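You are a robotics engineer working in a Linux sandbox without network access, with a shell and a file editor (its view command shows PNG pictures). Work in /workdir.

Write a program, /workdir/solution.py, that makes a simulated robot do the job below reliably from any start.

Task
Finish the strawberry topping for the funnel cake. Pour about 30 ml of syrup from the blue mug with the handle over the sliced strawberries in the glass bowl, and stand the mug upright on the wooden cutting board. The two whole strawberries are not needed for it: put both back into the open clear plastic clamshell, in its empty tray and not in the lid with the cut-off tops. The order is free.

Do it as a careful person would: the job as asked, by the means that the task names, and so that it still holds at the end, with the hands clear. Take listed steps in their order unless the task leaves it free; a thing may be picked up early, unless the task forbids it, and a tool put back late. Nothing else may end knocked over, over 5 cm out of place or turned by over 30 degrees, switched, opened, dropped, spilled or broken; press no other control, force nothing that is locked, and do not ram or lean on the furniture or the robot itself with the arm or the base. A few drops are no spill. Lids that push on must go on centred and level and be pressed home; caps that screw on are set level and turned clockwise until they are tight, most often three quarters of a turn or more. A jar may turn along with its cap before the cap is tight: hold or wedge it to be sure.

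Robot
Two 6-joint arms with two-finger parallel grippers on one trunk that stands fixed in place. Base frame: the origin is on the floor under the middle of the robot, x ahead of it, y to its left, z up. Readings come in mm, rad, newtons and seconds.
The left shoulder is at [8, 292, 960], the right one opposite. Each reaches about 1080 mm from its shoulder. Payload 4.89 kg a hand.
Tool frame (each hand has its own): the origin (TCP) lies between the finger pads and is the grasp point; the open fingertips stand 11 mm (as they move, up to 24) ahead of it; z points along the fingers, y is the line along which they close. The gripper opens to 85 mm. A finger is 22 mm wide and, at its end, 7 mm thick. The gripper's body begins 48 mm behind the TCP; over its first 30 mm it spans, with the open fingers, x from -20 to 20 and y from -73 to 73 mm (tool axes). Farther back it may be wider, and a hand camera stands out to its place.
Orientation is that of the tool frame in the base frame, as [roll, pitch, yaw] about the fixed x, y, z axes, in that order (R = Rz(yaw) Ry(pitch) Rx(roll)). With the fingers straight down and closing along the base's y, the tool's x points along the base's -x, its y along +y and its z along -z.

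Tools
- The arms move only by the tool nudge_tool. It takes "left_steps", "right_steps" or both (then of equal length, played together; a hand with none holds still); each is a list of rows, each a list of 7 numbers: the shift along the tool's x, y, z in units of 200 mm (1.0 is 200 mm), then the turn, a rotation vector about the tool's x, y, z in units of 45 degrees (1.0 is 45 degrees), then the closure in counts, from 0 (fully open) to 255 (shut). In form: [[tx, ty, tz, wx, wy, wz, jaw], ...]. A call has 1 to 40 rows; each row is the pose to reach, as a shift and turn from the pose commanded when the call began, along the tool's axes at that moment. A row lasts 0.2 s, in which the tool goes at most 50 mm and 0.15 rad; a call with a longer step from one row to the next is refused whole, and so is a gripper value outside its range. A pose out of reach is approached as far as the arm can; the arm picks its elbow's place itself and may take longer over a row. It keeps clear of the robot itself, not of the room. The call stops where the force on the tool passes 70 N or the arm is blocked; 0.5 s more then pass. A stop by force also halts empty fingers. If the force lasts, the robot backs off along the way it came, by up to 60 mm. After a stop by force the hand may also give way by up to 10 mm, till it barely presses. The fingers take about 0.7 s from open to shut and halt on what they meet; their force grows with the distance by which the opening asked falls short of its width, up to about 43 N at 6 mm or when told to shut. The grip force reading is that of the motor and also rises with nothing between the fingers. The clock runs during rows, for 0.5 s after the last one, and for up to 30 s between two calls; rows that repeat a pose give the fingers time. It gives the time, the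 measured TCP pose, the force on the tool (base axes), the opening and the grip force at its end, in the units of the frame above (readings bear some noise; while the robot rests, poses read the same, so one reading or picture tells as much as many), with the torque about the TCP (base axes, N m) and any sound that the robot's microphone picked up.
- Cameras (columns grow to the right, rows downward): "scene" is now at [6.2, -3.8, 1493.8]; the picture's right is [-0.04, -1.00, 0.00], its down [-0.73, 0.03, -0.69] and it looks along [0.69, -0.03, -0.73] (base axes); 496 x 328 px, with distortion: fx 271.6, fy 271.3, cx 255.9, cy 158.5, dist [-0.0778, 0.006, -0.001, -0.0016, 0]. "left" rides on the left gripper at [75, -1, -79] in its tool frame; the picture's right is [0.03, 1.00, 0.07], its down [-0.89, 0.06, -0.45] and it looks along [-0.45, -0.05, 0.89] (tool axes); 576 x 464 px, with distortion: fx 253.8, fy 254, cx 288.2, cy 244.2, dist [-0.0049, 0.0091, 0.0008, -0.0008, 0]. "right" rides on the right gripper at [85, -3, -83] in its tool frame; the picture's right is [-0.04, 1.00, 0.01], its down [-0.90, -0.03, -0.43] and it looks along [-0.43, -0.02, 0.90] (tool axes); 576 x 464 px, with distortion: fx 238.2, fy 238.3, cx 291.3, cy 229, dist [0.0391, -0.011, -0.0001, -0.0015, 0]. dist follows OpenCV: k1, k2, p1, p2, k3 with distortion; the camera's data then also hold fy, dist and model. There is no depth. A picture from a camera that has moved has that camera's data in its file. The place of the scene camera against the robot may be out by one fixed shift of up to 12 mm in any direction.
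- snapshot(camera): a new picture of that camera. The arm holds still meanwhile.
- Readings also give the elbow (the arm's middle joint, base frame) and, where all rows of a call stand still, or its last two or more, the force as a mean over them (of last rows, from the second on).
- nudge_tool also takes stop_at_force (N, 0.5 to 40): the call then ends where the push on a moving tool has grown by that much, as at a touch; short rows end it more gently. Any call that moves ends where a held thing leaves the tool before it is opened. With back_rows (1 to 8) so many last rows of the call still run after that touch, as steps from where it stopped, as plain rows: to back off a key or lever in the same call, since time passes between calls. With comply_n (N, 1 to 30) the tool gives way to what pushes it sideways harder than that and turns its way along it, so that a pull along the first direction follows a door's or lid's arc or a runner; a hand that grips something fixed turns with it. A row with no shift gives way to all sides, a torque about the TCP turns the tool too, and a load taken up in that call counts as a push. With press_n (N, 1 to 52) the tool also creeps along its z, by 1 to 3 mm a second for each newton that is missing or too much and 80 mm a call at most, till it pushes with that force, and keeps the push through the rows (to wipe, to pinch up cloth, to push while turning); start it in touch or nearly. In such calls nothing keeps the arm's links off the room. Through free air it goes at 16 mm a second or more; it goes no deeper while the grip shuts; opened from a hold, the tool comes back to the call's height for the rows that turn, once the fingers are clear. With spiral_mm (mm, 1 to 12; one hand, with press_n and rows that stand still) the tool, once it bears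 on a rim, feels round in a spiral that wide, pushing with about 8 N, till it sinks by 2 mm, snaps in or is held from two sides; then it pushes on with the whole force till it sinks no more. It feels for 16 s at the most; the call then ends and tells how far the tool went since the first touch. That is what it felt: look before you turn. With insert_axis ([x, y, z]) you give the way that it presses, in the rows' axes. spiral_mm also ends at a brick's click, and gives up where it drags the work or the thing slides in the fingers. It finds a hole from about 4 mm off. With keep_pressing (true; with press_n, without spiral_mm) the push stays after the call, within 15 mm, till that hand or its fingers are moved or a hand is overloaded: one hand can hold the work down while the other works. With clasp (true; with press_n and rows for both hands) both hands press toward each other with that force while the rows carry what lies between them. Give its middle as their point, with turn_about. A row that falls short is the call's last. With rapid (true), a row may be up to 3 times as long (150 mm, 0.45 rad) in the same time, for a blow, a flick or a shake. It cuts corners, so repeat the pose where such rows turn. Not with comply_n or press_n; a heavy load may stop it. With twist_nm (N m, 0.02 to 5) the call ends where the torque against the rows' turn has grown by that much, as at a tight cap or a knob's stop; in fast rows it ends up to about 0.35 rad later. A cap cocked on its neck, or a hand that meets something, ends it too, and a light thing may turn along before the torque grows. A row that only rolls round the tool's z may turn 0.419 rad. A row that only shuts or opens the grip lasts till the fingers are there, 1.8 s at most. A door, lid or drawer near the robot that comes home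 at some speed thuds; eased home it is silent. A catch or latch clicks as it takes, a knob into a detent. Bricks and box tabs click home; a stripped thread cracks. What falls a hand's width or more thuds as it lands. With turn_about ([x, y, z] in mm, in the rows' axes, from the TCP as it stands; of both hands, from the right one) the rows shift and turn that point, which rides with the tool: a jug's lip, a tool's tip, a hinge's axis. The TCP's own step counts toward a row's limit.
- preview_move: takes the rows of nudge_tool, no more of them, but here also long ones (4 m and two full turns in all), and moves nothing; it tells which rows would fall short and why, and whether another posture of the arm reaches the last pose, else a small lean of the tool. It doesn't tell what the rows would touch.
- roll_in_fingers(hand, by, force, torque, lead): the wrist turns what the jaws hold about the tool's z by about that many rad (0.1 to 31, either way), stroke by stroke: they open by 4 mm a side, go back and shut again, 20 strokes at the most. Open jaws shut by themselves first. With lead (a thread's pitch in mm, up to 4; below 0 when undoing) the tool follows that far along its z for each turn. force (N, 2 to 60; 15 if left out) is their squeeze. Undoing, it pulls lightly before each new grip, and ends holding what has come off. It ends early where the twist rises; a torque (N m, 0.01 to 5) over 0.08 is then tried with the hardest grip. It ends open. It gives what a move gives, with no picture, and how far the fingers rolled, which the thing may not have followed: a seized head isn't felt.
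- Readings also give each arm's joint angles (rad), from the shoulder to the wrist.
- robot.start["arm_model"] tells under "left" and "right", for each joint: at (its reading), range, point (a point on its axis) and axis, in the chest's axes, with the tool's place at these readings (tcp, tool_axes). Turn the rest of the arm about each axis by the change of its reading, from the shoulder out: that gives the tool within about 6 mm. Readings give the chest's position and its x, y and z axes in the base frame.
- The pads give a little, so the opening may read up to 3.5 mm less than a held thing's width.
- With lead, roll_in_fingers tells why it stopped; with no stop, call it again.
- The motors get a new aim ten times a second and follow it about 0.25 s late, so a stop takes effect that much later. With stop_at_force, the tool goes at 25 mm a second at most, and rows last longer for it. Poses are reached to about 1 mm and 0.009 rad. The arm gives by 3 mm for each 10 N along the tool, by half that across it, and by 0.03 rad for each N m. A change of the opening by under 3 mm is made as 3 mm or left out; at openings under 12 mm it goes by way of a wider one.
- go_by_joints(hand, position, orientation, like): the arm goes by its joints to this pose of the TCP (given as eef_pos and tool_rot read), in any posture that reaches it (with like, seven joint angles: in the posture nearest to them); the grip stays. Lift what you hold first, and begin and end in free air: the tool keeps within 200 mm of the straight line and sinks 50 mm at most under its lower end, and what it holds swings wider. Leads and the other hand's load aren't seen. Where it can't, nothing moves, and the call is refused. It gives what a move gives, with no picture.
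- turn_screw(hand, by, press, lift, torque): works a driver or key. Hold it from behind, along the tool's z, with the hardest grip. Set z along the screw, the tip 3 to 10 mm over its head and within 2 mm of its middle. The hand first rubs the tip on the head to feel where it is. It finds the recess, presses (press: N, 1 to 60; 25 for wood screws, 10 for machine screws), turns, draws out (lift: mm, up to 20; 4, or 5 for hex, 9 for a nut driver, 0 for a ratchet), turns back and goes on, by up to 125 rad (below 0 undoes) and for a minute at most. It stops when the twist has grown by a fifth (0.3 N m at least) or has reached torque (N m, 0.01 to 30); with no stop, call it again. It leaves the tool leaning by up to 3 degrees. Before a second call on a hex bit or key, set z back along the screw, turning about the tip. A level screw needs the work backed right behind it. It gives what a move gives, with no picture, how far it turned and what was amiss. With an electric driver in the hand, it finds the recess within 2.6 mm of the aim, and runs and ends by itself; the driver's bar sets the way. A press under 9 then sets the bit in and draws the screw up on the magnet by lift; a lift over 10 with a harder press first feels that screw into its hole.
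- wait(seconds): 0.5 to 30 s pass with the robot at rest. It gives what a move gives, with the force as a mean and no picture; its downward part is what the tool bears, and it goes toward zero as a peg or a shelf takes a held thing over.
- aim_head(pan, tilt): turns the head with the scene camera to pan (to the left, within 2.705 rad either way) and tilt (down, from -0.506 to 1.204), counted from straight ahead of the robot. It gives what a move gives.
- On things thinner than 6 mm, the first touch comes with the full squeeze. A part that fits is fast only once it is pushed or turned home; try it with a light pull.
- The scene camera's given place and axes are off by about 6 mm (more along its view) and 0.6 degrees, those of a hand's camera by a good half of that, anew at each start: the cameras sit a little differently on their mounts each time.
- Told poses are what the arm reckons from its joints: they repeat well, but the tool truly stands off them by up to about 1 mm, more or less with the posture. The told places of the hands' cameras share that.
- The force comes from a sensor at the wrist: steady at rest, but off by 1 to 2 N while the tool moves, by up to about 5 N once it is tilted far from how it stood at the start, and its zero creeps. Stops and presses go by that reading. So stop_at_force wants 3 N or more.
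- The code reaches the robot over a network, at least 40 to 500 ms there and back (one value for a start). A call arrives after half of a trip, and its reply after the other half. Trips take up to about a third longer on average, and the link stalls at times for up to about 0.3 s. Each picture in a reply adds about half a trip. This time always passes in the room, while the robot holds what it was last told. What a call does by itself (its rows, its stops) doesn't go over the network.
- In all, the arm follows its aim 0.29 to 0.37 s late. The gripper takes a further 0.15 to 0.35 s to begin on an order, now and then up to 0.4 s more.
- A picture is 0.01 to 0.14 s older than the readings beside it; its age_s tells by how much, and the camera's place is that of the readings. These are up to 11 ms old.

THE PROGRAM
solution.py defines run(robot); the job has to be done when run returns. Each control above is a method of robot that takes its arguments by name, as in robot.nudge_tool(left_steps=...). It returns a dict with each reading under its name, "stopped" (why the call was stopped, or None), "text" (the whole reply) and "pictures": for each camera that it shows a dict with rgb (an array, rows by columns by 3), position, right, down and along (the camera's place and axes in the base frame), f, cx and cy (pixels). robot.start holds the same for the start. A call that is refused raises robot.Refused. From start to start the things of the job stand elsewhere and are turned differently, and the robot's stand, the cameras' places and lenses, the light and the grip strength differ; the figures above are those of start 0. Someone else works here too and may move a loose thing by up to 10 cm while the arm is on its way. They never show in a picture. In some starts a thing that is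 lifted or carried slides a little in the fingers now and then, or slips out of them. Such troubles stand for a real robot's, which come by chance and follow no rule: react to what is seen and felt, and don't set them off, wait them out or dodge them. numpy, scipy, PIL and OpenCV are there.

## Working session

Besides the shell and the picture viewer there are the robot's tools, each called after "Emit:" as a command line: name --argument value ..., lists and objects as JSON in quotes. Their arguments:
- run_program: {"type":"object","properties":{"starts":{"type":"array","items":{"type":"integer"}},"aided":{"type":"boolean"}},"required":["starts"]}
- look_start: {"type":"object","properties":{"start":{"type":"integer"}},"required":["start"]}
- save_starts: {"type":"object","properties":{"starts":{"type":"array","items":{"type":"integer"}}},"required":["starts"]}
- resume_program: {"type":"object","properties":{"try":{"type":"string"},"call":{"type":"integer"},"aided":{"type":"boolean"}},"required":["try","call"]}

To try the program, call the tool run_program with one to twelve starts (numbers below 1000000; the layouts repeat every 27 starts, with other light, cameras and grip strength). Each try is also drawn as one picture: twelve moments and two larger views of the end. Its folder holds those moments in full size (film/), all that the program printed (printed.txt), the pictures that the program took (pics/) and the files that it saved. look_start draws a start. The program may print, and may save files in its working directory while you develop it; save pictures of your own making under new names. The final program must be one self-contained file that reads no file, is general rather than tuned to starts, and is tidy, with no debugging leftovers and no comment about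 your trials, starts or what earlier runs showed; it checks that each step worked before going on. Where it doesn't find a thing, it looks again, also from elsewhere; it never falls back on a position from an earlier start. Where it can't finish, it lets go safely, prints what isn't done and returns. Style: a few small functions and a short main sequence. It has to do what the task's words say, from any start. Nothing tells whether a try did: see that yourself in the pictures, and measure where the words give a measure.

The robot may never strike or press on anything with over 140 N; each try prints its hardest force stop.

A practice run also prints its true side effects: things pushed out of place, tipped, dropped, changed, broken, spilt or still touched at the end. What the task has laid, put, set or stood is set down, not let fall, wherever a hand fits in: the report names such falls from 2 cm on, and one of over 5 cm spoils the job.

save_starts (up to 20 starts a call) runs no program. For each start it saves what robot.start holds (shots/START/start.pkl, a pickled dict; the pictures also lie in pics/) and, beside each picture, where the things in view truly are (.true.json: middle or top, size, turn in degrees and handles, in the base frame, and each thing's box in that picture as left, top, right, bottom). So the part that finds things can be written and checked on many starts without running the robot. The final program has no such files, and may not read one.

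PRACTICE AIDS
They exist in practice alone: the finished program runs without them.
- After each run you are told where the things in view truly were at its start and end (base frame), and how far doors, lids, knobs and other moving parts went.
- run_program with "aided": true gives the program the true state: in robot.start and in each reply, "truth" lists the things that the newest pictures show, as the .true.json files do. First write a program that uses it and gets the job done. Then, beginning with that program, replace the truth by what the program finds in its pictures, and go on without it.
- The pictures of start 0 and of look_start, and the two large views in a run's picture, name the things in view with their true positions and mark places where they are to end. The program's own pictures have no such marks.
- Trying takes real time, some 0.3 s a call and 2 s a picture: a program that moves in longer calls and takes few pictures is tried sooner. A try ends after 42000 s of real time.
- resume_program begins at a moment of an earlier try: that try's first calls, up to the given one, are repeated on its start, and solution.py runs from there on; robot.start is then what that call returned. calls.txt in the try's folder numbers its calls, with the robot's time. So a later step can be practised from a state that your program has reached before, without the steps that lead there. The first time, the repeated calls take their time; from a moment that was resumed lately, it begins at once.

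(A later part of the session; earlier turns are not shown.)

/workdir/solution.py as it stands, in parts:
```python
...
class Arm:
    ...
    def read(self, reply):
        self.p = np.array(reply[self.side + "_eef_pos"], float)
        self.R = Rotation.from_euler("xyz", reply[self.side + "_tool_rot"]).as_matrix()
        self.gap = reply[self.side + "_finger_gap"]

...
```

```bash
cd /workdir && sed -n 521,1010p solution.py
```

```text
    if not slices:
        raise Trouble("the bowl is not in sight")
    return at_height(min(slices, key=lambda heap: apart(heap, near)), board + BOWL_HEIGHT)


def find_board(arm, job):
    """Finds the board, then looks at the whole of it and at the bowl on it."""
    for survey in arm.survey(job.counter, (800, -130)):
        seen = bare_wood(survey, job.counter + BOARD_HEIGHT)
        if seen:
            toward = arm.toward(seen.middle, 0.2)
            view = arm.look_from(seen.middle + 460 * UP - 170 * heading(toward), tool_axes(toward))
            job.board = bare_wood(view, job.counter + BOARD_HEIGHT) or seen
            job.bowl = see_bowl(view, job.board.middle, job.counter)
            return
    raise NotFound("the cutting board is not in sight")


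def free_spot(arm, job):
    """A place for the mug on the near side of the board, clear of its edges and of all on it."""
    board = job.board
    room = np.minimum(board.room, apart(board.points, job.bowl) - BOWL_RADIUS - MUG_HANDLE)
    if room.max() < MUG_RADIUS + 5:
        raise Trouble("the board has no room for the mug")
    near_side = board.middle - 140 * heading(arm.toward(board.middle))
    merit = np.minimum(room, 78) - 0.15 * apart(board.points, near_side)
    return board.points[np.where(room < MUG_RADIUS + 5, -np.inf, merit).argmax()]


def feel_counter(arm, spot):
    """The counter's height, from a touch on the board."""
    R = tool_axes(arm.toward(spot, SLANT), 0)
    arm.go(spot + 150 * UP, R)
    arm.go(spot + 45 * UP, R)
    if not arm.lower(spot[2] - 25) or abs(arm.p[2] - FINGERTIPS - spot[2]) > 25:
        raise Trouble("the board was not felt where it was seen")
    counter = arm.p[2] - FINGERTIPS - BOARD_HEIGHT
    arm.go(spot + 150 * UP)
    return counter


def mug_in(view, near):
    """The mug in a view from above, given roughly where the middle of its rim is."""
    pools = sorted(dark_pools(view, near[2]), key=lambda pool: apart(pool, near))
    return next(filter(None, (fit_mug(view, pool, near[2]) for pool in pools[:3])), None)


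def see_mug(arm, near):
    """The mug below the camera, and the view that shows it."""
    for _ in range(2):
        view = arm.look()
        mug = mug_in(view, near)
        if mug and apart(mug.top, near) < 20:
            return mug, view
    raise Trouble("the mug is not where it was")


def find_mug(arm, job):
    rim = job.counter + MUG_HEIGHT
    for survey in arm.survey(job.counter, job.mug.top if job.mug else (500, -380)):
        pools = filter(arm.faces, dark_pools(survey, rim))
        for pool in sorted(pools, key=lambda pool: arm.behind_pad(survey, pool)):
            for view in arm.views_from(at_height(pool, rim + 210)):
                mug = mug_in(view, at_height(pool, rim))
                if mug:
                    return mug
    raise NotFound("no upright mug with syrup is in sight")


def look_around(arm, job):
    """find the board, the bowl and the mug"""
    find_board(arm, job)
    job.counter = feel_counter(arm, free_spot(arm, job))
    job.mug = find_mug(arm, job)


# ---------------------------------------------------------------- pouring

def grip_slant(arm, mug):
    """The slant nearest to that for pouring at which the handle is clear of fingers and lip."""
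    slants = np.arange(0.25, 3.0, 0.02)
    handle = np.degrees(wrap(mug.handle - arm.toward(mug.top, slants)))
    slants = slants[(np.abs(handle + 25) < 15) | (np.abs(handle) > 140)]
    return slants[np.abs(slants - SLANT).argmin()]


def look_into_mug(arm, top, toward):
    arm.go(top + 42 * UP - 20 * heading(toward), tool_axes(toward))
    return see_mug(arm, top)[0]


def calibrate_camera(arm, top, slant):
    """Two headings over the mug tell the error in the camera's given place from the mug's place."""
    arm.camera_error = np.zeros(3)
    first = look_into_mug(arm, top, arm.toward(top, slant + (1.7 if slant < 1.95 else -1.7)))
    first_R = arm.R
    second = look_into_mug(arm, top, arm.toward(top, slant))
    error = np.linalg.solve(np.r_[(arm.R - first_R)[:2], arm.R[2:]], second.top - at_height(first.top, top[2]))
    if np.linalg.norm((arm.R @ error)[:2]) > 10:
        raise Trouble("the mug has been moved")
    arm.camera_error = error


def pick_mug(arm, job):
    """Grips the mug below its rim; returns its rim's middle and its axis as the hand sees them."""
    on_board = inset(job.board, job.mug.top) > 0
    slant = grip_slant(arm, job.mug)
    top = at_height(job.mug.top, job.counter + BOARD_HEIGHT * on_board + MUG_HEIGHT)
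    if not on_board:
        calibrate_camera(arm, top, slant)
    top = at_height(look_into_mug(arm, top, arm.toward(top, slant)).top, top[2])
    arm.go(top + 25 * UP, tool_axes(arm.toward(top, slant)), step=5)
    arm.lower(top[2] - MUG_GRIP, force=6, step=4)
    if arm.p[2] > top[2] - MUG_GRIP + 4:
        raise Trouble("a finger met the mug")
    standing, _ = see_mug(arm, top)
    arm.open_to(0)
    if abs(arm.gap - 2 * MUG_RADIUS) > 5:
        raise Trouble("the fingers missed the mug")
    arm.rest = arm.p, arm.R
    mug, _ = see_mug(arm, top)
    job.syrup = volume((standing.depth + mug.depth) / 2)
    return SimpleNamespace(top=(mug.top - arm.p) @ arm.R, axis=mug.axis @ arm.R)


def check_grip(arm, grip):
    """The held mug: its rim's middle in tool axes, the turn that levels it, and if it sits firm."""
    mug, view = see_mug(arm, arm.p + arm.R @ grip.top)
    top, sag = (mug.top - arm.p) @ arm.R, np.cross(mug.axis @ arm.R, grip.axis)[1]
    return SimpleNamespace(top=top, level=turn([0, sag, 0]),
                           firm=np.linalg.norm(top - grip.top) < 12 and abs(sag) < 0.12,
                           syrup=volume(mug.depth), view=view.without(mug.top, MUG_RADIUS))


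def check_bowl(view, job):
    bowl = see_bowl(view, job.bowl, job.counter)
    if apart(bowl, job.bowl) > 25:
        raise Trouble("the bowl has been moved")
    return bowl


def mug_pose(held, top, toward, tip=np.zeros(3)):
    """The hand's pose that puts the middle of the mug's rim at a point."""
    R = turn(tip) @ tool_axes(toward) @ held.level
    return top - R @ held.top, R


def beside_bowl(arm, bowl):
    """Where the mug's foot is held before and after pouring, with the bowl in sight."""
    return bowl + CLEARANCE * UP - 155 * heading(arm.toward(bowl, SLANT - 0.35))


def carry_to_bowl(arm, job, grip):
    """Carries the mug low, over the board's edge if it still sits firm, and raises it by the bowl."""
    R = tool_axes(arm.toward(job.bowl, SLANT))
    end = beside_bowl(arm, job.bowl) + (MUG_HEIGHT - MUG_GRIP) * UP
    way = np.linspace(arm.p, at_height(end, arm.p[2]), 80)
    edge, inside = (next((p for p in way if inset(job.board, p) > margin), way[-1])
                    for margin in (-MUG_RADIUS - 30, MUG_RADIUS))
    arm.go(arm.p + HOVER * UP, step=5)
    arm.go(edge + HOVER * UP, R, step=20)
    arm.rest = edge, R
    if not check_grip(arm, grip).firm:
        raise Trouble("the mug slid in the fingers")
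    low = job.counter + BOARD_HEIGHT + HOVER + MUG_HEIGHT - MUG_GRIP
    for p in (at_height(edge, low), at_height(inside, low), at_height(inside, end[2]), end):
        arm.go(p, R, step=17)


def pour_path(arm, job, held, side, tilts):
    """Poses that bring the lip from beside the bowl to low over it as the mug tilts."""
    toward = arm.toward(job.bowl, SLANT)
    way = heading(toward + side)
    first, last = beside_bowl(arm, job.bowl) + MUG_RADIUS * way, job.bowl - LIP_BACK * way
    poses = []
    for tilt in tilts:
        tip = np.cross(UP, way) * tilt
        lip = first + (last - first) * min(tilt / (brim_tilt(job.syrup) - 0.15), 1)
        wall = min(MUG_HEIGHT, (BOWL_RADIUS - LIP_BACK) / max(np.sin(tilt), 0.01))
        lip[2] = job.bowl[2] + CLEARANCE + max(wall * np.cos(tilt), 24)
        poses.append(mug_pose(held, lip - turn(tip) @ way * MUG_RADIUS, toward, tip))
    return poses


def pour(arm, job, held, overtilt):
    """Tips the mug till it holds the amount asked for less than at first, and rights it."""
    ready = brim_tilt(job.syrup) - 0.15
    tilt = brim_tilt(job.full - POUR_ML) + overtilt
    for side in np.radians([58, 70]):
        def path(*tilts):
            return pour_path(arm, job, held, side, tilts)
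        if all(arm.reaches(*pose) for pose in path(ready, tilt)):
            break
    else:
        raise Trouble("the bowl is out of reach")
    back = path(*np.arange(tilt, ready, -0.03), *np.linspace(ready, 0, 16))
    try:
        arm.follow(path(*np.linspace(0, ready, 16)))
        check_bowl(arm.look().without(arm.p + arm.R @ held.top, MUG_RADIUS), job)
        job.portions += 1
        arm.follow(path(*np.arange(ready, tilt - 0.02, 0.015)))
        arm.follow(path(*[tilt] * 14))
    finally:
        arm.play(back[np.argmin([np.linalg.norm(R - arm.R) for _, R in back]):])


def stand_mug(arm, job, held):
    """Stands the mug on its spot, and sees that it is upright."""
    top, toward = job.spot + MUG_HEIGHT * UP, arm.toward(job.bowl, SLANT)
    arm.rest = mug_pose(held, top, toward)
    arm.set_down(85)
    arm.go(top + 42 * UP - 20 * heading(toward), tool_axes(toward))
    job.mug, _ = see_mug(arm, top)
    if abs(job.mug.top[2] - top[2]) > 8 or job.mug.axis[2] < np.cos(0.1):
        job.spot = None
        raise Trouble("the mug does not stand flat on the board")


def serve_syrup(arm, job):
    """pour the syrup and stand the mug on the board"""
    find_board(arm, job)
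    job.mug = find_mug(arm, job)
    if job.spot is None or apart(job.spot, job.mug.top) > 25:
        job.spot = free_spot(arm, job)
    grip = pick_mug(arm, job)
    if not job.portions:
        job.full = job.syrup
    carry_to_bowl(arm, job, grip)
    held = check_grip(arm, grip)
    job.bowl = glass_rim(held.view, check_bowl(held.view, job))
    for overtilt in OVERTILTS:
        if held.firm and job.full - job.syrup < ENOUGH_ML:
            pour(arm, job, held, overtilt)
            held = check_grip(arm, grip)
            job.syrup = held.syrup
            check_bowl(held.view, job)
    stand_mug(arm, job, held)
    if job.full - job.syrup < ENOUGH_ML:
        raise Trouble(f"only {job.full - job.syrup:.0f} ml are poured so far")
    print(f"Poured {job.full - job.syrup:.0f} ml; the mug stands on the board.")


# ---------------------------------------------------------------- packing the strawberries

def look_past_berry(arm):
    """The hand's view; a strawberry that it should hold is checked for and blanked out."""
    view = arm.look()
    if not arm.rest:
        return view
    berry = arm.p + 12 * arm.R[:, 2]
    between_pads = view.sample(colours(view)[1], berry + np.outer(np.arange(-15, 16), arm.R[:, 0]))
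    if between_pads.mean() < 0.3 and not arm.pinches():
        arm.rest = None
        raise Trouble("the strawberry slipped out")
    return view.without(berry, 30)


def see_tray(arm, near, counter):
    """The clamshell near a point, with the strawberries that lie in its tray."""
    for back, height, slant in ((130, 250, STRAIGHT), (100, 290, 0.5), (170, 220, 0.3)):
        R = tool_axes(arm.toward(near, slant))
        distance = min(apart(near, arm.base) - back, 970)
        eye = at_height(arm.base + distance * heading(arm.toward(near)), counter + height)
        arm.go(eye - R @ arm.camera, R)
        view = look_past_berry(arm)
        for tops in sorted(heaps(view, counter + 20), key=lambda heap: apart(heap, near))[:1]:
            tray = find_tray(view, tops, counter)
            if tray:
                tray.berries = [patch for patch in fruit(view, counter + 18)
                                if within(patch.middle, tray.middle, tray.axes, TRAY_RIM)]
                tray.count = sum(1 + (patch.width * patch.length > 1900) for patch in tray.berries)
                return tray
    return None


def find_clamshell(arm, job):
    tray = job.tray and see_tray(arm, (job.tray.middle + job.tray.lid) / 2, job.counter)
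    if tray:
        return tray
    for view in arm.survey(job.counter, (800, 380)):
        for heap in heaps(view, job.counter + 20):
            if apart(heap, job.bowl) > 150 and abs(heap[1] - arm.base[1]) < 550:
                tray = see_tray(arm, heap, job.counter)
                if tray:
                    return tray
    raise NotFound("the clamshell is not in sight")


def loose_berries(view, job, near):
    """The strawberries clear of clamshell, bowl and mug, the nearest to a point first."""
    halves = job.tray.middle, job.tray.lid
    loose = [berry for berry in berries(view, job.counter)
             if apart(berry.middle, job.bowl) > 160 and apart(berry.middle, job.mug.top) > 125
             and not any(within(berry.middle, half, job.tray.axes, TRAY_RIM) for half in halves)]
    return sorted(loose, key=lambda berry: apart(berry.middle, near))


def find_berry(arm, job):
    """A strawberry outside the clamshell, and a view from straight above it."""
    for survey in arm.survey(job.counter, (500, 130)):
        for seen in loose_berries(survey, job, survey.eye):
            for view in arm.views_from(at_height(seen.middle, job.counter + 230)):
                for berry in loose_berries(view, job, view.eye)[:1]:
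                    if apart(berry.middle, view.eye) < 40:
                        return berry, view
    raise NotFound("no further strawberry is in sight")


def berry_grips(arm, job, berry, view):
    """Tool axes for taking a strawberry: across its length if the fingers have room, else along it."""
    red, _, wood = colours(view)
    around = grid(berry.middle, 90, 3.0)
    rims = [half + np.pad(outline(TRAY_RIM), ((0, 0), (0, 1))) @ job.tray.axes.T
            for half in (job.tray.middle, job.tray.lid)]
    taken = (view.sample(red | wood, around) > 0.5) & (apart(around, berry.middle) > 28)
    others = np.vstack([around[taken], *rims, *job.obstacles])

    def cost(slant):
        toward = arm.toward(berry.middle, slant)
        room = np.max(np.abs((others - berry.middle) @ turn(UP * toward))[:, :2] - [11, 37], axis=1).min()
        askew = min(abs(np.sin(toward - berry.along)), abs(np.cos(toward - berry.along)) + 0.5)
        return 2 * abs(slant - SLANT) + 60 * askew - 10 * min(room, 5)

    best = min(STRAIGHT + np.arange(0.0, np.pi, 0.05), key=cost)
    return [tool_axes(arm.toward(berry.middle, slant), lean)
            for slant, lean in ((best, 0.3), (best, 0), (STRAIGHT, 0.5))]


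def pinch(arm, berry):
    """Closes on a strawberry, a little farther with each stroke, till the pads just press it."""
    upright = berry.length < np.mean(BERRY_SIZE[1:])
    askew = berry.along - azimuth(arm.R[:, 1])
    sides = BERRY_SIZE[:2] if upright else np.add(BERRY_SIZE[1:], 2 * PINCH)
    width = np.hypot(sides[0] * np.sin(askew), sides[1] * np.cos(askew))
    for gap in np.arange(width - PINCH, BERRY_SIZE[0] - 3, -PINCH):
        arm.open_to(gap)
        if arm.pinches():
            return
        arm.open_to(gap + STROKE)
    raise Trouble("the fingers missed the strawberry")


def pick_berry(arm, job):
    berry, view = find_berry(arm, job)
    above = at_height(berry.middle, job.counter + 85)
    R = next((R for R in berry_grips(arm, job, berry, view) if arm.reaches(above + 30 * UP, R)), None)
    if R is None:
        raise Trouble("a strawberry is out of reach")
    above -= at_height(12 * R[:, 2], 0)
    arm.go(above + 30 * UP, R)
    arm.open_to(BERRY_OPENING)
    arm.go(above, R, step=10)
    again = [seen.middle for seen in berries(arm.look(), job.counter) if apart(seen.middle, berry.middle) < 25]
    if not again:
        raise Trouble("the strawberry is not where it was")
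    arm.go(above + (again[0] - berry.middle) / 2, R, step=4)
    arm.lower(job.counter + BERRY_GRIP, step=3)
    if arm.p[2] > job.counter + BERRY_GRIP + 5:
        job.obstacles += [berry.middle + side * R[:, 1] for side in (-30, 30)]
        raise Trouble("a finger met something beside the strawberry")
    pinch(arm, berry)
    arm.rest = arm.p, arm.R
    arm.go(arm.p + 12 * UP, step=4)
    arm.go(above + 30 * UP, R, step=15)
    look_past_berry(arm)


def rim_lift(tray, p, R):
    """How much higher than at this pose the half-open hand clears the tray's rim."""
    corners = np.array([[11, 31, 23], [12, 38, -14], [20, 55, -30], [20, 68, -48], [20, 68, -78], [38, 40, -90]])
    edge = np.concatenate([np.linspace(a, b, 8) for a, b in zip(corners, corners[1:])])
    hand = p + np.concatenate([edge * [x, y, 1] for x in (-1, 1) for y in (-1, 1)]) @ R.T
    outside = hand[~within(hand, tray.middle, tray.axes, TRAY_FLOOR)]
    return np.max(tray.middle[2] + TRAY_DEPTH + 6 - outside[:, 2], initial=0.0)


def way_out(p, R):
    """The two points by which the hand leaves the tray."""
    return p + 25 * UP, p + 25 * UP - 60 * R[:, 2]


def berry_place(arm, tray):
    """The pose for laying a strawberry in the tray, with the hand as steep as its reach allows."""
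    spots = [tray.middle + tray.axes @ [x, y, 0] for x in (-12, 0, 12) for y in range(-45, 46, 15)]
    far_end = max((tray.middle + tray.axes[:, 1] * y for y in (-30, 30)), key=lambda end: apart(end, arm.base))
    leans = list(np.radians([10, 20, 30, 35, 40, 45, 50, 55, 60]))
    options = []
    for spot in sorted(spots, key=lambda spot: apart(spot, arm.base)):
        while leans:
            R = tool_axes(arm.toward(spot, STRAIGHT), leans[0])
            p = at_height(spot - 12 * R[:, 2], spot[2] + BERRY_GRIP + 3)
            if all(arm.reaches(q + 5 * heading(arm.toward(spot)), R) for q in way_out(p, R)):
                lift = rim_lift(tray, p, R)
                crowding = sum(max(0, 65 - apart(spot, berry.middle)) for berry in tray.berries)
                wish = apart(spot, tray.middle if tray.berries else far_end)
                options.append((2 * lift + crowding + 0.3 * wish, p + lift * UP, R))
                break
            leans.pop(0)
    if not options:
        raise Trouble("the tray is out of reach")
    return min(options, key=lambda option: option[0])[1:]


def lay_berry(arm, tray):
    p, R = berry_place(arm, tray)
    above, outside = way_out(p, R)
    arm.go(outside, R, step=25)
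    tops = heaps(look_past_berry(arm), tray.middle[2] + 20)
    if any(within(heap, tray.middle, tray.axes, TRAY_RIM + 20) for heap in tops):
        raise Trouble("the clamshell has been moved")
    arm.go(above, R, step=12)
    arm.lower(p[2], force=3.5, step=1.5)
    arm.open_to(arm.gap + 16)
    arm.rest = None
    arm.go(above, R, step=8)
    arm.go(outside, R, step=15)
    arm.open_to(85)


def pack_berries(arm, job):
    """put both whole strawberries into the clamshell's tray"""
    job.tray = find_clamshell(arm, job)
    while min(job.taken, job.tray.count) < BERRIES:
        before = min(job.tray.count, BERRIES - 1)
        pick_berry(arm, job)
        job.taken += 1
        job.tray = find_clamshell(arm, job)
        lay_berry(arm, job.tray)
        job.tray = find_clamshell(arm, job)
        if job.tray.count <= before:
            raise Trouble("a strawberry did not stay in the tray")
    print("Both strawberries lie in the tray.")


# ---------------------------------------------------------------- the job

def let_go(arm):
    """Sets down what the hand still holds, opens it and lifts it clear."""
    arm.read(arm.robot.wait(seconds=0.5))
    try:
        if arm.rest and arm.gap > 15:
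            arm.set_down(arm.gap + 16)
    except (Trouble, arm.robot.Refused):
        arm.lower(arm.p[2] - 150)
    arm.rest = None
    arm.open_to(arm.gap + 14)
    arm.play(arm.line(at_height(arm.p, max(arm.p[2], COUNTER + 180)), step=15))
    arm.open_to(85)


def attempt(step, arm, job, tries=5):
    """Repeats a step till it has worked, takes the arm out of the way and tells whether it has."""
    done = False
    while tries > 0 and not done:
        try:
            step(arm, job)
            done = True
        except (Trouble, arm.robot.Refused) as trouble:
            print("Trouble:", trouble)
            tries -= 3 if isinstance(trouble, NotFound) else 1
            let_go(arm)
    arm.park()
    return done


def run(robot):
    left, right = Arm(robot, "left"), Arm(robot, "right")
    job = SimpleNamespace(counter=COUNTER, board=None, bowl=None, mug=None, spot=None, tray=None,
                          full=None, syrup=None, portions=0, taken=0, obstacles=[])
    steps = [(pack_berries, left), (serve_syrup, right)]
    left.park()
    if attempt(look_around, right, job):
        for tries in (5, 2):
            steps = [(step, arm) for step, arm in steps if not attempt(step, arm, job, tries)]
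    for step, _ in steps:
        print("Not done:", step.__doc__)
```

```bash
cd /workdir && cat > dev/sig.py <<'E'
import ast, inspect, importlib.util, builtins
src=open('solution.py').read()
spec=importlib.util.spec_from_file_location('s','solution.py'); m=importlib.util.module_from_spec(spec); spec.loader.exec_module(m)
t=ast.parse(src); bad=0
for n in ast.walk(t):
    if isinstance(n,ast.Call):
        f=None;pre=[]
        if isinstance(n.func,ast.Name) and hasattr(m,n.func.id) and getattr(getattr(m,n.func.id),'__module__','')=='s': f=getattr(m,n.func.id)
        elif isinstance(n.func,ast.Attribute):
            for c in (m.Arm,m.View):
                if n.func.attr in c.__dict__: f=c.__dict__[n.func.attr];pre=[0]
        if f is None or any(isinstance(a,ast.Starred) for a in n.args) or any(k.arg is None for k in n.keywords): continue
        try: inspect.signature(f).bind(*pre,*n.args,**{k.arg:0 for k in n.keywords})
        except TypeError as e: print(n.lineno,e);bad+=1
        except ValueError: pass
print('bad',bad)
E
python3 dev/sig.py; rm -rf __pycache__
```

```text
bad 0
```

Emit:
run_program --starts '[407,410,413,416,418,421,422,424,425,427]'

```text
start 407: the program ran to its end; ended at 318 s after 240 calls; force stops 0; side effects: none; picture: runs/037_start407/film.png
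truly, at the start (base frame, mm): mug middle [414.0, -450.0, 944.0], turned 93.0 degrees; glass bowl middle [796.0, -201.0, 940.0], turned -97.0 degrees; cutting board top [706.0, -221.0, 914.0], turned -97.0 degrees; strawberry middle [522.0, -54.0, 909.0], turned -97.0 degrees; strawberry clamshell middle [1033.0, 179.0, 915.0], turned 19.0 degrees; strawberry middle [525.0, 52.0, 917.0], turned 3.0 degrees; strawberry slice middle [757.0, -237.0, 960.0], turned -128.0 degrees; strawberry slice middle [755.0, -194.0, 954.0], turned -7.0 degrees; strawberry slice middle [780.0, -234.0, 955.0], turned 4.0 degrees; strawberry slice middle [768.0, -179.0, 952.0], turned 150.0 degrees; strawberry slice middle [779.0, -200.0, 950.0], turned -8.0 degrees; strawberry slice middle [793.0, -197.0, 956.0], turned -89.0 degrees; strawberry slice middle [801.0, -235.0, 952.0], turned -39.0 degrees; strawberry slice middle [783.0, -166.0, 946.0], turned -54.0 degrees; strawberry slice middle [810.0, -213.0, 956.0], turned 120.0 degrees; strawberry slice middle [799.0, -174.0, 953.0], turned 103.0 degrees
truly, at the end (base frame, mm): mug middle [690.0, -318.0, 962.0], turned 67.0 degrees; glass bowl middle [796.0, -201.0, 940.0], turned -97.0 degrees; cutting board top [706.0, -221.0, 914.0], turned -97.0 degrees; strawberry middle [1034.0, 205.0, 911.0], turned 70.0 degrees; strawberry clamshell middle [1033.0, 179.0, 915.0], turned 19.0 degrees; strawberry middle [1013.0, 154.0, 911.0], turned -176.0 degrees; teaspoon middle [679.0, -607.0, 903.0], turned -60.0 degrees
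truly, parts that move: top utensil unit drawer slides from 0 (shut) to 475 (open) mm: 0 at the start, 0 to 0 on the way, 0 at the end; scraps tub lid turns from 0 (shut) to 108 (open) degrees: -0 at the start, -0 to -0 on the way, -0 at the end; top cutlery unit drawer slides from 0 (shut) to 475 (open) mm: 0 at the start, 0 to 0 on the way, 0 at the end; clamshell lid turns from 0 (shut) to 180 (open) degrees: 180 at the start, 180 to 180 on the way, 180 at the end; left island cupboard door turns from 0 (shut) to 108 (open) degrees: 0 at the start, 0 to 0 on the way, 0 at the end; scraps tub handle turns from -138 (shut) to 138 (open) degrees: -138 at the start, -138 to -138 on the way, -138 at the end
Both strawberries lie in the tray.
Poured 30 ml; the mug stands on the board.

start 410: the program ran to its end; ended at 342 s after 235 calls; force stops 0; side effects: none; picture: runs/037_start410/film.png
truly, at the start (base frame, mm): mug middle [448.0, -424.0, 956.0], turned 157.0 degrees; glass bowl middle [817.0, -209.0, 952.0], turned -97.0 degrees; cutting board top [727.0, -228.0, 926.0], turned -97.0 degrees; strawberry middle [544.0, -61.0, 921.0], turned -97.0 degrees; strawberry clamshell middle [759.0, 226.0, 928.0], turned 116.0 degrees; strawberry middle [520.0, 148.0, 929.0], turned 56.0 degrees
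truly, at the end (base frame, mm): mug middle [682.0, -336.0, 974.0], turned -149.0 degrees; glass bowl middle [817.0, -209.0, 952.0], turned -97.0 degrees; cutting board top [727.0, -228.0, 926.0], turned -97.0 degrees; strawberry middle [731.0, 216.0, 923.0], turned 74.0 degrees; strawberry clamshell middle [759.0, 226.0, 927.0], turned 115.0 degrees; strawberry middle [792.0, 239.0, 925.0], turned 168.0 degrees; strawberry top middle [633.0, 339.0, 919.0], turned 95.0 degrees; strawberry top middle [659.0, 345.0, 931.0], turned 78.0 degrees; teaspoon middle [674.0, -552.0, 915.0], turned -27.0 degrees; strawberry top middle [695.0, 356.0, 921.0], turned 85.0 degrees; strawberry top middle [679.0, 319.0, 920.0], turned 99.0 degrees; clamshell lid middle [704.0, 341.0, 923.0], turned to 179.1 degrees (shut 0.0, open 180.0); strawberry top middle [721.0, 378.0, 918.0], turned 118.0 degrees; strawberry top middle [660.0, 285.0, 919.0], turned 95.0 degrees; strawberry top middle [718.0, 340.0, 916.0], turned 162.0 degrees; strawberry top middle [740.0, 358.0, 917.0], turned 107.0 degrees
truly, parts that move: clamshell lid turns from 0 (shut) to 180 (open) degrees: 180 at the start, 178.8 to 180 on the way, 179.1 at the end; top utensil unit drawer slides from 0 (shut) to 475 (open) mm: 0 at the start, 0 to 0 on the way, 0 at the end
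Both strawberries lie in the tray.
Poured 27 ml; the mug stands on the board.

start 413: the program ran to its end; ended at 270 s after 238 calls; force stops 0; side effects: none; picture: runs/037_start413/film.png
truly, at the start (base frame, mm): mug middle [605.0, -447.0, 952.0], turned -27.0 degrees; glass bowl middle [868.0, -143.0, 948.0], turned -93.0 degrees; cutting board top [780.0, -168.0, 922.0], turned -93.0 degrees; strawberry middle [586.0, -13.0, 917.0], turned -93.0 degrees; strawberry clamshell middle [945.0, 225.0, 923.0], turned 10.0 degrees; strawberry middle [723.0, 133.0, 925.0], turned -145.0 degrees
truly, at the end (base frame, mm): mug middle [781.0, -274.0, 970.0], turned 28.0 degrees; glass bowl middle [868.0, -142.0, 948.0], turned -93.0 degrees; cutting board top [780.0, -168.0, 922.0], turned -93.0 degrees; strawberry middle [940.0, 175.0, 922.0], turned 167.0 degrees; strawberry clamshell middle [945.0, 225.0, 923.0], turned 10.0 degrees; strawberry middle [975.0, 210.0, 918.0], turned 63.0 degrees
truly, parts that move: top utensil unit drawer slides from 0 (shut) to 475 (open) mm: 0 at the start, 0 to 0 on the way, 0 at the end; clamshell lid turns from 0 (shut) to 180 (open) degrees: 180 at the start, 180 to 180 on the way, 180 at the end; top cutlery unit drawer slides from 0 (shut) to 475 (open) mm: 0 at the start, 0 to 0 on the way, 0 at the end; scraps tub lid turns from 0 (shut) to 108 (open) degrees: -0 at the start, -0 to -0 on the way, -0 at the end; second utensil unit drawer slides from 0 (shut) to 475 (open) mm: 0 at the start, 0 to 0 on the way, 0 at the end
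Both strawberries lie in the tray.
Poured 32 ml; the mug stands on the board.

start 416: the program ran to its end; ended at 254 s after 228 calls; force stops 0; side effects: none; picture: runs/037_start416/film.png
truly, at the start (base frame, mm): mug middle [565.0, -312.0, 940.0], turned 159.0 degrees; glass bowl middle [853.0, -122.0, 936.0], turned -89.0 degrees; cutting board top [766.0, -152.0, 910.0], turned -89.0 degrees; strawberry middle [563.0, -10.0, 905.0], turned -89.0 degrees; strawberry clamshell middle [751.0, 335.0, 911.0], turned -68.0 degrees; strawberry middle [505.0, 20.0, 913.0], turned -25.0 degrees
truly, at the end (base frame, mm): mug middle [765.0, -257.0, 958.0], turned 65.0 degrees; glass bowl middle [853.0, -122.0, 936.0], turned -89.0 degrees; cutting board top [766.0, -152.0, 910.0], turned -89.0 degrees; strawberry middle [736.0, 334.0, 907.0], turned 83.0 degrees; strawberry clamshell middle [751.0, 335.0, 911.0], turned -68.0 degrees; strawberry middle [801.0, 345.0, 908.0], turned -168.0 degrees
truly, parts that move: clamshell lid turns from 0 (shut) to 180 (open) degrees: 180 at the start, 180 to 180 on the way, 180 at the end; top cutlery unit drawer slides from 0 (shut) to 475 (open) mm: 0 at the start, 0 to 0 on the way, 0 at the end; top utensil unit drawer slides from 0 (shut) to 475 (open) mm: 0 at the start, 0 to 0 on the way, 0 at the end
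Both strawberries lie in the tray.
Poured 32 ml; the mug stands on the board.

start 418: the program ran to its end; ended at 347 s after 284 calls; force stops 0; side effects: none; picture: runs/037_start418/film.png
truly, at the start (base frame, mm): mug middle [574.0, -522.0, 954.0], turned -138.0 degrees; glass bowl middle [840.0, -111.0, 949.0], turned -84.0 degrees; cutting board top [756.0, -149.0, 924.0], turned -84.0 degrees; strawberry middle [541.0, -26.0, 919.0], turned -84.0 degrees; strawberry clamshell middle [894.0, 346.0, 925.0], turned 25.0 degrees; strawberry middle [485.0, 242.0, 927.0], turned -176.0 degrees; strawberry slice middle [810.0, -155.0, 970.0], turned -116.0 degrees
truly, at the end (base frame, mm): mug middle [764.0, -280.0, 972.0], turned -79.0 degrees; glass bowl middle [840.0, -111.0, 949.0], turned -84.0 degrees; cutting board top [756.0, -149.0, 924.0], turned -84.0 degrees; strawberry middle [876.0, 359.0, 921.0], turned 82.0 degrees; strawberry clamshell middle [895.0, 346.0, 925.0], turned 25.0 degrees; strawberry middle [928.0, 318.0, 921.0], turned -61.0 degrees; tea towel middle [758.0, 581.0, 909.0], its own corners [[580.0, 678.0, 907.0], [583.0, 674.0, 909.0], [589.0, 675.0, 910.0], [594.0, 676.0, 912.0]], 27% lying open
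truly, parts that move: kitchen scale tare button slides from 0 (shut) to 2 (open) mm: -0 at the start, -0 to -0 on the way, -0 at the end; top utensil unit drawer slides from 0 (shut) to 475 (open) mm: 0 at the start, 0 to 0 on the way, 0 at the end; clamshell lid turns from 0 (shut) to 180 (open) degrees: 180 at the start, 180 to 180 on the way, 180 at the end; top cutlery unit drawer slides from 0 (shut) to 475 (open) mm: 0 at the start, 0 to 0 on the way, 0 at the end; second cutlery unit drawer slides from 0 (shut) to 475 (open) mm: 0 at the start, 0 to 0 on the way, 0 at the end; scraps tub lid turns from 0 (shut) to 108 (open) degrees: -0 at the start, -0 to -0 on the way, -0 at the end; left island cupboard door turns from 0 (shut) to 108 (open) degrees: 0 at the start, 0 to 0 on the way, 0 at the end; second utensil unit drawer slides from 0 (shut) to 475 (open) mm: 0 at the start, 0 to 0 on the way, 0 at the end
Both strawberries lie in the tray.
Trouble: the mug slid in the fingers
Poured 29 ml; the mug stands on the board.

start 421: the program ran to its end; ended at 356 s after 235 calls; force stops 0; side effects: none; picture: runs/037_start421/film.png
truly, at the start (base frame, mm): mug middle [637.0, -161.0, 945.0], turned -55.0 degrees; glass bowl middle [898.0, -70.0, 940.0], turned -84.0 degrees; cutting board top [815.0, -108.0, 915.0], turned -84.0 degrees; strawberry middle [599.0, 15.0, 910.0], turned -84.0 degrees; strawberry clamshell middle [979.0, 404.0, 916.0], turned 139.0 degrees; strawberry middle [791.0, 231.0, 918.0], turned -3.0 degrees
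truly, at the end (base frame, mm): mug middle [827.0, -239.0, 963.0], turned -63.0 degrees; glass bowl middle [898.0, -69.0, 940.0], turned -84.0 degrees; cutting board top [815.0, -108.0, 915.0], turned -84.0 degrees; strawberry middle [997.0, 427.0, 912.0], turned 86.0 degrees; strawberry clamshell middle [979.0, 404.0, 916.0], turned 139.0 degrees; strawberry middle [981.0, 372.0, 913.0], turned 163.0 degrees
truly, parts that move: clamshell lid turns from 0 (shut) to 180 (open) degrees: 178.9 at the start, 178.7 to 178.9 on the way, 178.7 at the end; scraps tub lid turns from 0 (shut) to 108 (open) degrees: -0 at the start, -0 to -0 on the way, -0 at the end; top cutlery unit drawer slides from 0 (shut) to 475 (open) mm: 0 at the start, 0 to 0 on the way, 0 at the end; scraps tub handle turns from -138 (shut) to 138 (open) degrees: -138 at the start, -138 to -138 on the way, -138 at the end
Both strawberries lie in the tray.
Poured 28 ml; the mug stands on the board.

start 422: the program ran to its end; ended at 343 s after 235 calls; force stops 0; side effects: none; picture: runs/037_start422/film.png
truly, at the start (base frame, mm): mug middle [503.0, -121.0, 949.0], turned 25.0 degrees; glass bowl middle [865.0, -35.0, 944.0], turned -85.0 degrees; cutting board top [780.0, -71.0, 919.0], turned -85.0 degrees; strawberry middle [568.0, 56.0, 914.0], turned -85.0 degrees; strawberry clamshell middle [694.0, 396.0, 920.0], turned -64.0 degrees; strawberry middle [505.0, 124.0, 922.0], turned -130.0 degrees
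truly, at the end (base frame, mm): mug middle [798.0, -178.0, 967.0], turned 42.0 degrees; glass bowl middle [865.0, -35.0, 944.0], turned -85.0 degrees; cutting board top [780.0, -71.0, 919.0], turned -85.0 degrees; strawberry middle [678.0, 392.0, 916.0], turned 85.0 degrees; strawberry clamshell middle [694.0, 396.0, 920.0], turned -64.0 degrees; strawberry middle [748.0, 409.0, 916.0], turned -15.0 degrees
truly, parts that move: clamshell lid turns from 0 (shut) to 180 (open) degrees: 180 at the start, 180 to 180 on the way, 180 at the end
Both strawberries lie in the tray.
Poured 33 ml; the mug stands on the board.

start 424: the program ran to its end; ended at 346 s after 268 calls; force stops 0; side effects: none; picture: runs/037_start424/film.png
truly, at the start (base frame, mm): mug middle [515.0, -274.0, 950.0], turned 147.0 degrees; glass bowl middle [851.0, -271.0, 945.0], turned -96.0 degrees; cutting board top [761.0, -291.0, 920.0], turned -96.0 degrees; strawberry middle [576.0, -125.0, 915.0], turned -96.0 degrees; strawberry clamshell middle [973.0, 114.0, 921.0], turned -176.0 degrees; strawberry middle [462.0, -126.0, 923.0], turned -176.0 degrees
truly, at the end (base frame, mm): mug middle [731.0, -337.0, 968.0], turned 56.0 degrees; glass bowl middle [851.0, -271.0, 945.0], turned -96.0 degrees; cutting board top [761.0, -291.0, 920.0], turned -96.0 degrees; strawberry middle [965.0, 66.0, 920.0], turned 79.0 degrees; strawberry clamshell middle [972.0, 114.0, 921.0], turned -176.0 degrees; strawberry middle [942.0, 142.0, 918.0], turned -1.0 degrees; teaspoon middle [682.0, -683.0, 909.0], turned -10.0 degrees
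truly, parts that move: clamshell lid turns from 0 (shut) to 180 (open) degrees: 180 at the start, 180 to 180 on the way, 180 at the end; scraps tub lid turns from 0 (shut) to 108 (open) degrees: -0 at the start, -0 to -0 on the way, -0 at the end; top cutlery unit drawer slides from 0 (shut) to 475 (open) mm: 0 at the start, 0 to 0 on the way, 0 at the end
Both strawberries lie in the tray.
Trouble: the mug slid in the fingers
Poured 29 ml; the mug stands on the board.

start 425: the program ran to its end; ended at 357 s after 296 calls; force stops 0; side effects: none; picture: runs/037_start425/film.png
truly, at the start (base frame, mm): mug middle [510.0, -535.0, 941.0], turned 6.0 degrees; glass bowl middle [843.0, -256.0, 937.0], turned -94.0 degrees; cutting board top [754.0, -279.0, 911.0], turned -94.0 degrees; strawberry middle [563.0, -120.0, 906.0], turned -94.0 degrees; strawberry clamshell middle [796.0, 130.0, 912.0], turned 130.0 degrees; strawberry middle [611.0, -216.0, 914.0], turned -133.0 degrees
truly, at the end (base frame, mm): mug middle [750.0, -388.0, 959.0], turned 35.0 degrees; glass bowl middle [843.0, -255.0, 937.0], turned -94.0 degrees; cutting board top [754.0, -279.0, 911.0], turned -94.0 degrees; strawberry middle [815.0, 147.0, 910.0], turned 66.0 degrees; strawberry clamshell middle [796.0, 130.0, 912.0], turned 130.0 degrees; strawberry middle [812.0, 96.0, 911.0], turned -96.0 degrees
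truly, parts that move: kitchen scale tare button slides from 0 (shut) to 2 (open) mm: -0 at the start, -0 to -0 on the way, -0 at the end; top utensil unit drawer slides from 0 (shut) to 475 (open) mm: 0 at the start, 0 to 0 on the way, 0 at the end; clamshell lid turns from 0 (shut) to 180 (open) degrees: 180 at the start, 180 to 180 on the way, 180 at the end
Trouble: the strawberry slipped out
Both strawberries lie in the tray.
Poured 29 ml; the mug stands on the board.

start 427: the program ran to its end; ended at 309 s after 228 calls; force stops 0; side effects: none; picture: runs/037_start427/film.png
truly, at the start (base frame, mm): mug middle [537.0, -522.0, 947.0], turned -10.0 degrees; glass bowl middle [882.0, -199.0, 943.0], turned -95.0 degrees; cutting board top [793.0, -220.0, 917.0], turned -95.0 degrees; strawberry middle [605.0, -58.0, 912.0], turned -95.0 degrees; strawberry clamshell middle [785.0, 188.0, 918.0], turned 22.0 degrees; strawberry middle [551.0, -132.0, 920.0], turned -1.0 degrees
truly, at the end (base frame, mm): mug middle [791.0, -324.0, 965.0], turned 23.0 degrees; glass bowl middle [882.0, -199.0, 943.0], turned -95.0 degrees; cutting board top [793.0, -220.0, 917.0], turned -95.0 degrees; strawberry middle [790.0, 161.0, 915.0], turned 68.0 degrees; strawberry clamshell middle [785.0, 188.0, 918.0], turned 22.0 degrees; strawberry middle [813.0, 198.0, 916.0], turned 144.0 degrees
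truly, parts that move: top utensil unit drawer slides from 0 (shut) to 475 (open) mm: 0 at the start, 0 to 0 on the way, 0 at the end; clamshell lid turns from 0 (shut) to 180 (open) degrees: 180 at the start, 180 to 180 on the way, 180 at the end; left island cupboard door turns from 0 (shut) to 108 (open) degrees: 0 at the start, 0 to 0 on the way, 0 at the end; top cutlery unit drawer slides from 0 (shut) to 475 (open) mm: 0 at the start, 0 to 0 on the way, 0 at the end; second cutlery unit drawer slides from 0 (shut) to 475 (open) mm: 0 at the start, 0 to 0 on the way, 0 at the end; second utensil unit drawer slides from 0 (shut) to 475 (open) mm: 0 at the start, 0 to 0 on the way, 0 at the end
Both strawberries lie in the tray.
Poured 31 ml; the mug stands on the board.
```

```bash
cd /workdir && cat dev/t63.py && python3 dev/t63.py "runs/037_*" && ls runs/037_start407 runs/037_start407/film; cmp solution.py dev/solution_final_v11.py && echo same
```

```text
from lib import *
ims=[];ns=[]
for run in sorted(glob.glob(sys.argv[1]),key=lambda r:int(r.split('start')[1])):
    n=names(run,'right')[-1]; v=pic(run,n)
    ims.append(bgr(v)[0:380,120:520]); ns.append(run[5:]+' '+n)
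mont(ims,'dev/m.png',4,1.0,ns)
runs/037_start407:
calls.txt
film
film.png
pics
printed.txt
solution.py

runs/037_start407/film:
00_0s.png
01_22s.png
02_49s.png
03_70s.png
04_87s.png
05_102s.png
06_130s.png
07_158s.png
08_189s.png
09_223s.png
10_281s.png
11_318s.png
same
```

View /workdir/dev/m.png

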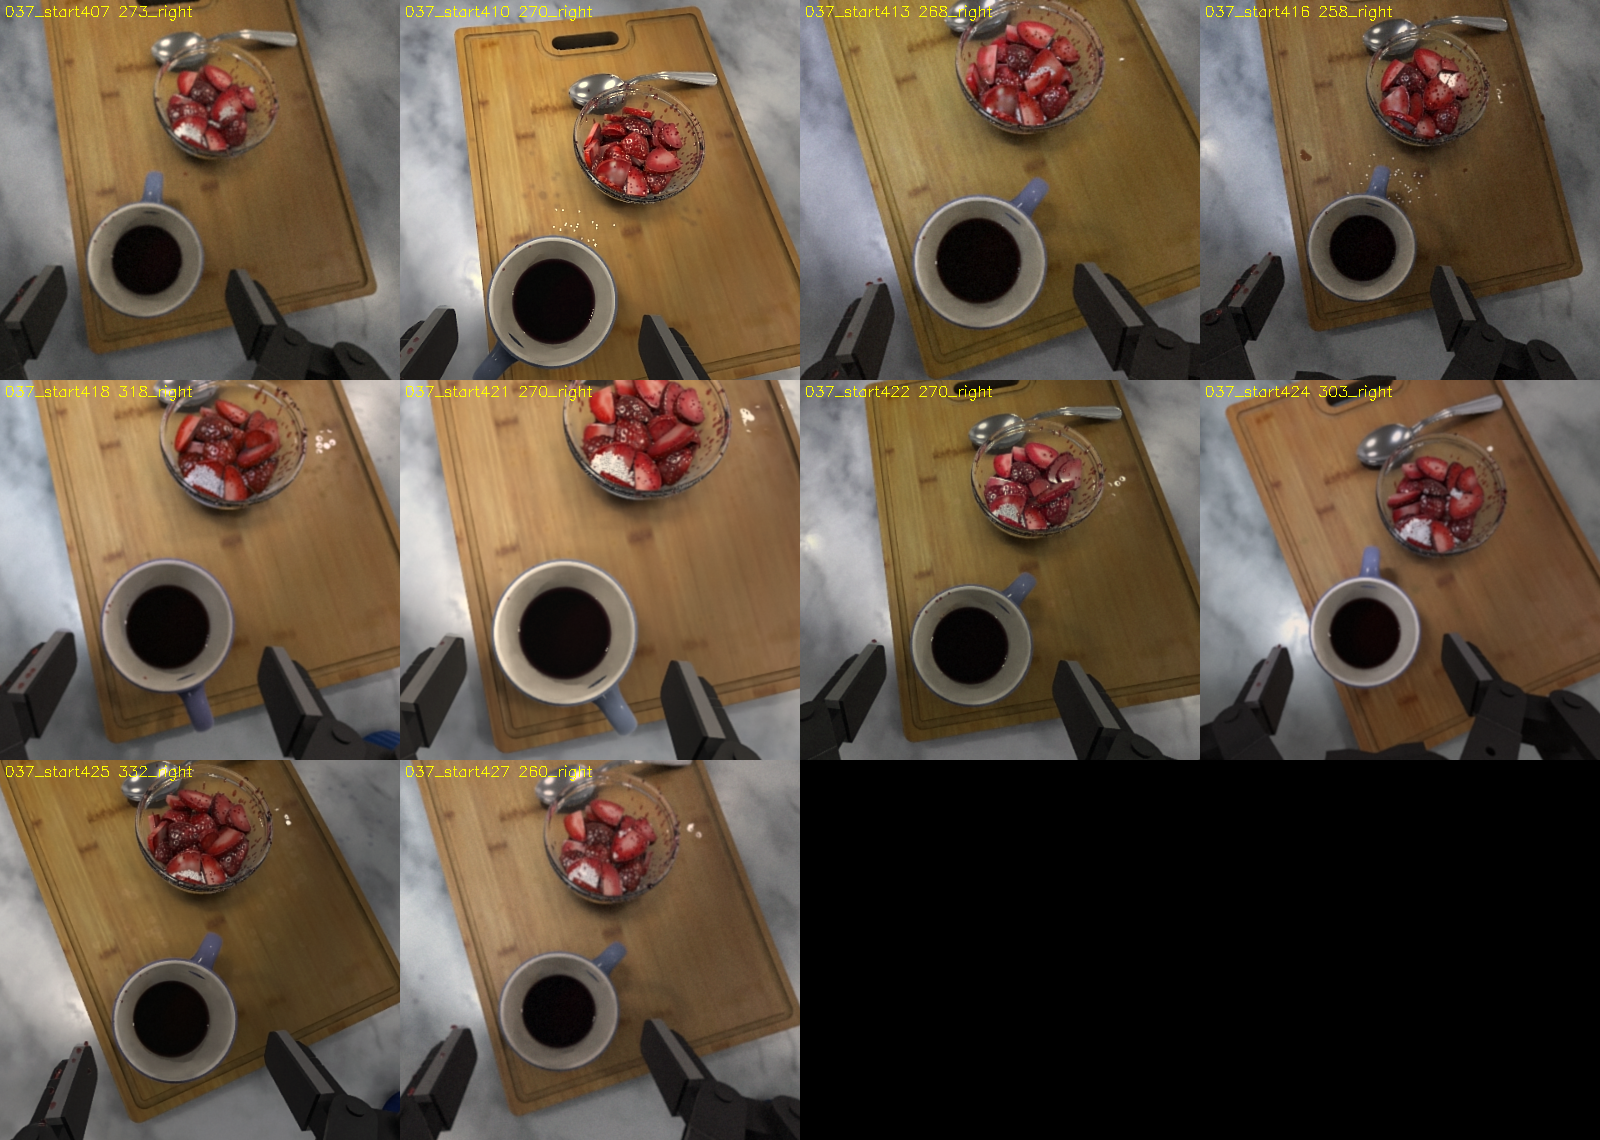

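```bash
cd /workdir && python3 - <<'E'
import glob, numpy as np, cv2
print(cv2.imread('runs/037_start407/film.png').shape, cv2.imread('runs/037_start407/film/11_318s.png').shape)
D={407:((1033,179,19),[(1034,205),(1013,154)]),410:((759,226,115),[(731,216),(792,239)]),413:((945,225,10),[(940,175),(975,210)]),
416:((751,335,-68),[(736,334),(801,345)]),418:((895,346,25),[(876,359),(928,318)]),421:((979,404,139),[(997,427),(981,372)]),
422:((694,396,-64),[(678,392),(748,409)]),424:((972,114,-176),[(965,66),(942,142)]),425:((796,130,130),[(815,147),(812,96)]),427:((785,188,22),[(790,161),(813,198)])}
for s,((x,y,a),bs) in D.items():
    a=np.radians(a);R=np.array([[np.cos(a),-np.sin(a)],[np.sin(a),np.cos(a)]])
    print(s,[np.round((np.array(b)-[x,y])@R).tolist() for b in bs])
E
grep -n -i -E "left the tool|thud|stopped" runs/037_start425/calls.txt | head; cat runs/037_start425/printed.txt
```

```text
(1000, 1280, 3) (400, 640, 3)
407 [[9.0, 24.0], [-27.0, -17.0]]
410 [[3.0, 30.0], [-2.0, -35.0]]
413 [[-14.0, -48.0], [27.0, -20.0]]
416 [[-5.0, -14.0], [9.0, 50.0]]
418 [[-12.0, 20.0], [18.0, -39.0]]
421 [[2.0, -29.0], [-23.0, 23.0]]
422 [[-3.0, -16.0], [12.0, 54.0]]
424 [[10.0, 47.0], [28.0, -30.0]]
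425 [[1.0, -25.0], [-36.0, 10.0]]
427 [[-5.0, -27.0], [30.0, -1.0]]
Trouble: the strawberry slipped out
Both strawberries lie in the tray.
Poured 29 ml; the mug stands on the board.
```

View /workdir/runs/037_start425/film.png

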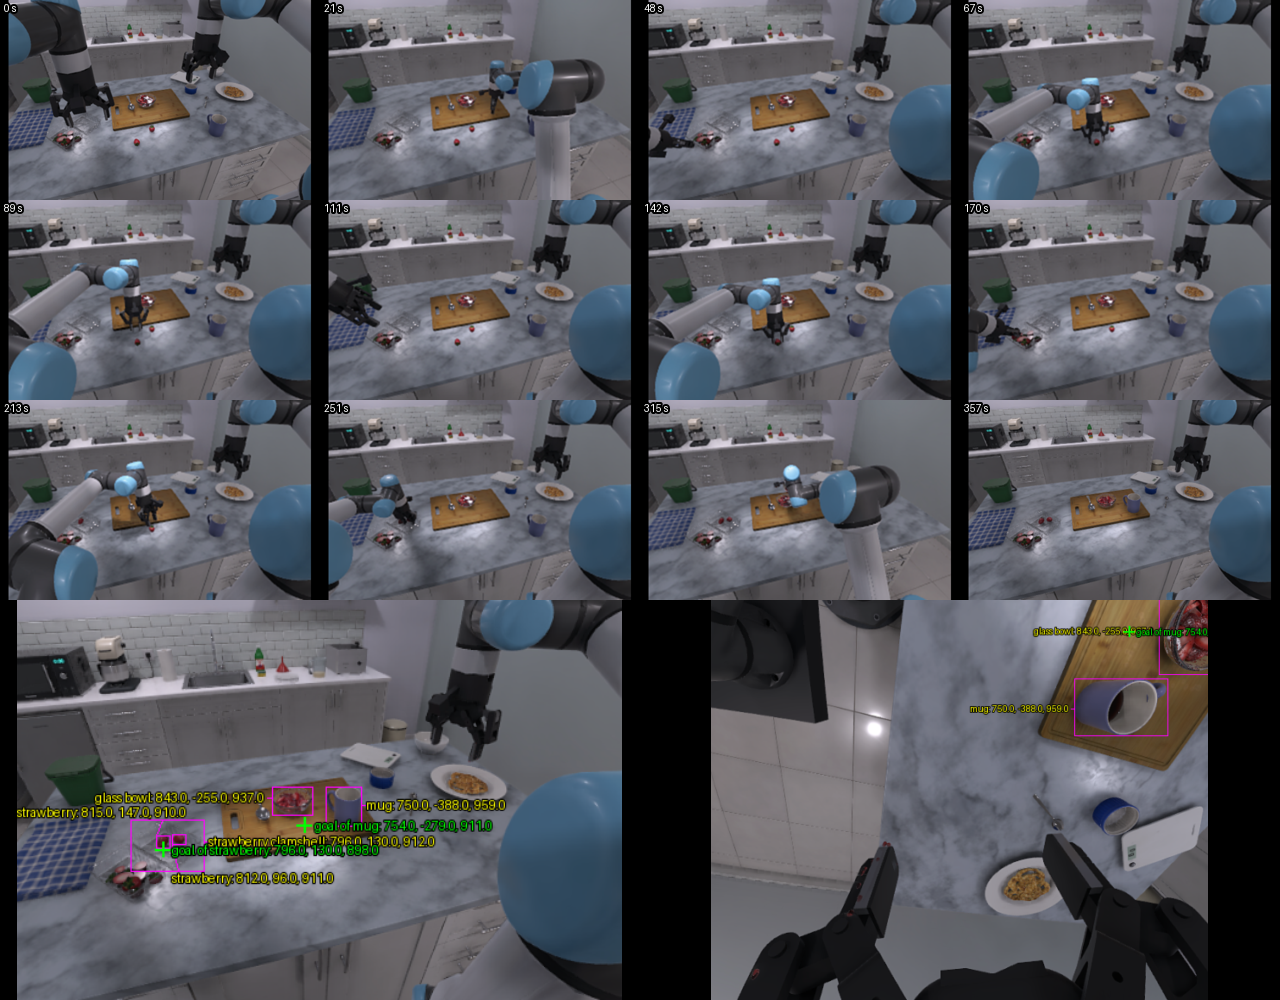

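```bash
cd /workdir && python3 - <<'E'
import glob, numpy as np, cv2
ims=[]
for run in sorted(glob.glob('runs/037_*')):
    f=sorted(glob.glob(run+'/film/*.png'))[-1]
    im=cv2.imread(f)[140:320,60:460]
    im=cv2.resize(im,None,fx=2,fy=2,interpolation=cv2.INTER_CUBIC)
    im=np.clip(im*1.25,0,255).astype(np.uint8)
    cv2.putText(im,run[9:],(5,22),0,0.8,(0,255,255),2); ims.append(im)
cv2.imwrite('dev/m2.png',np.vstack([np.hstack(ims[i:i+2]) for i in range(0,10,2)]))
E
grep -n -i -E "DBG|note\(|open\(|pickle|truth|start [0-9]" solution.py
```

```text
(no output)
```

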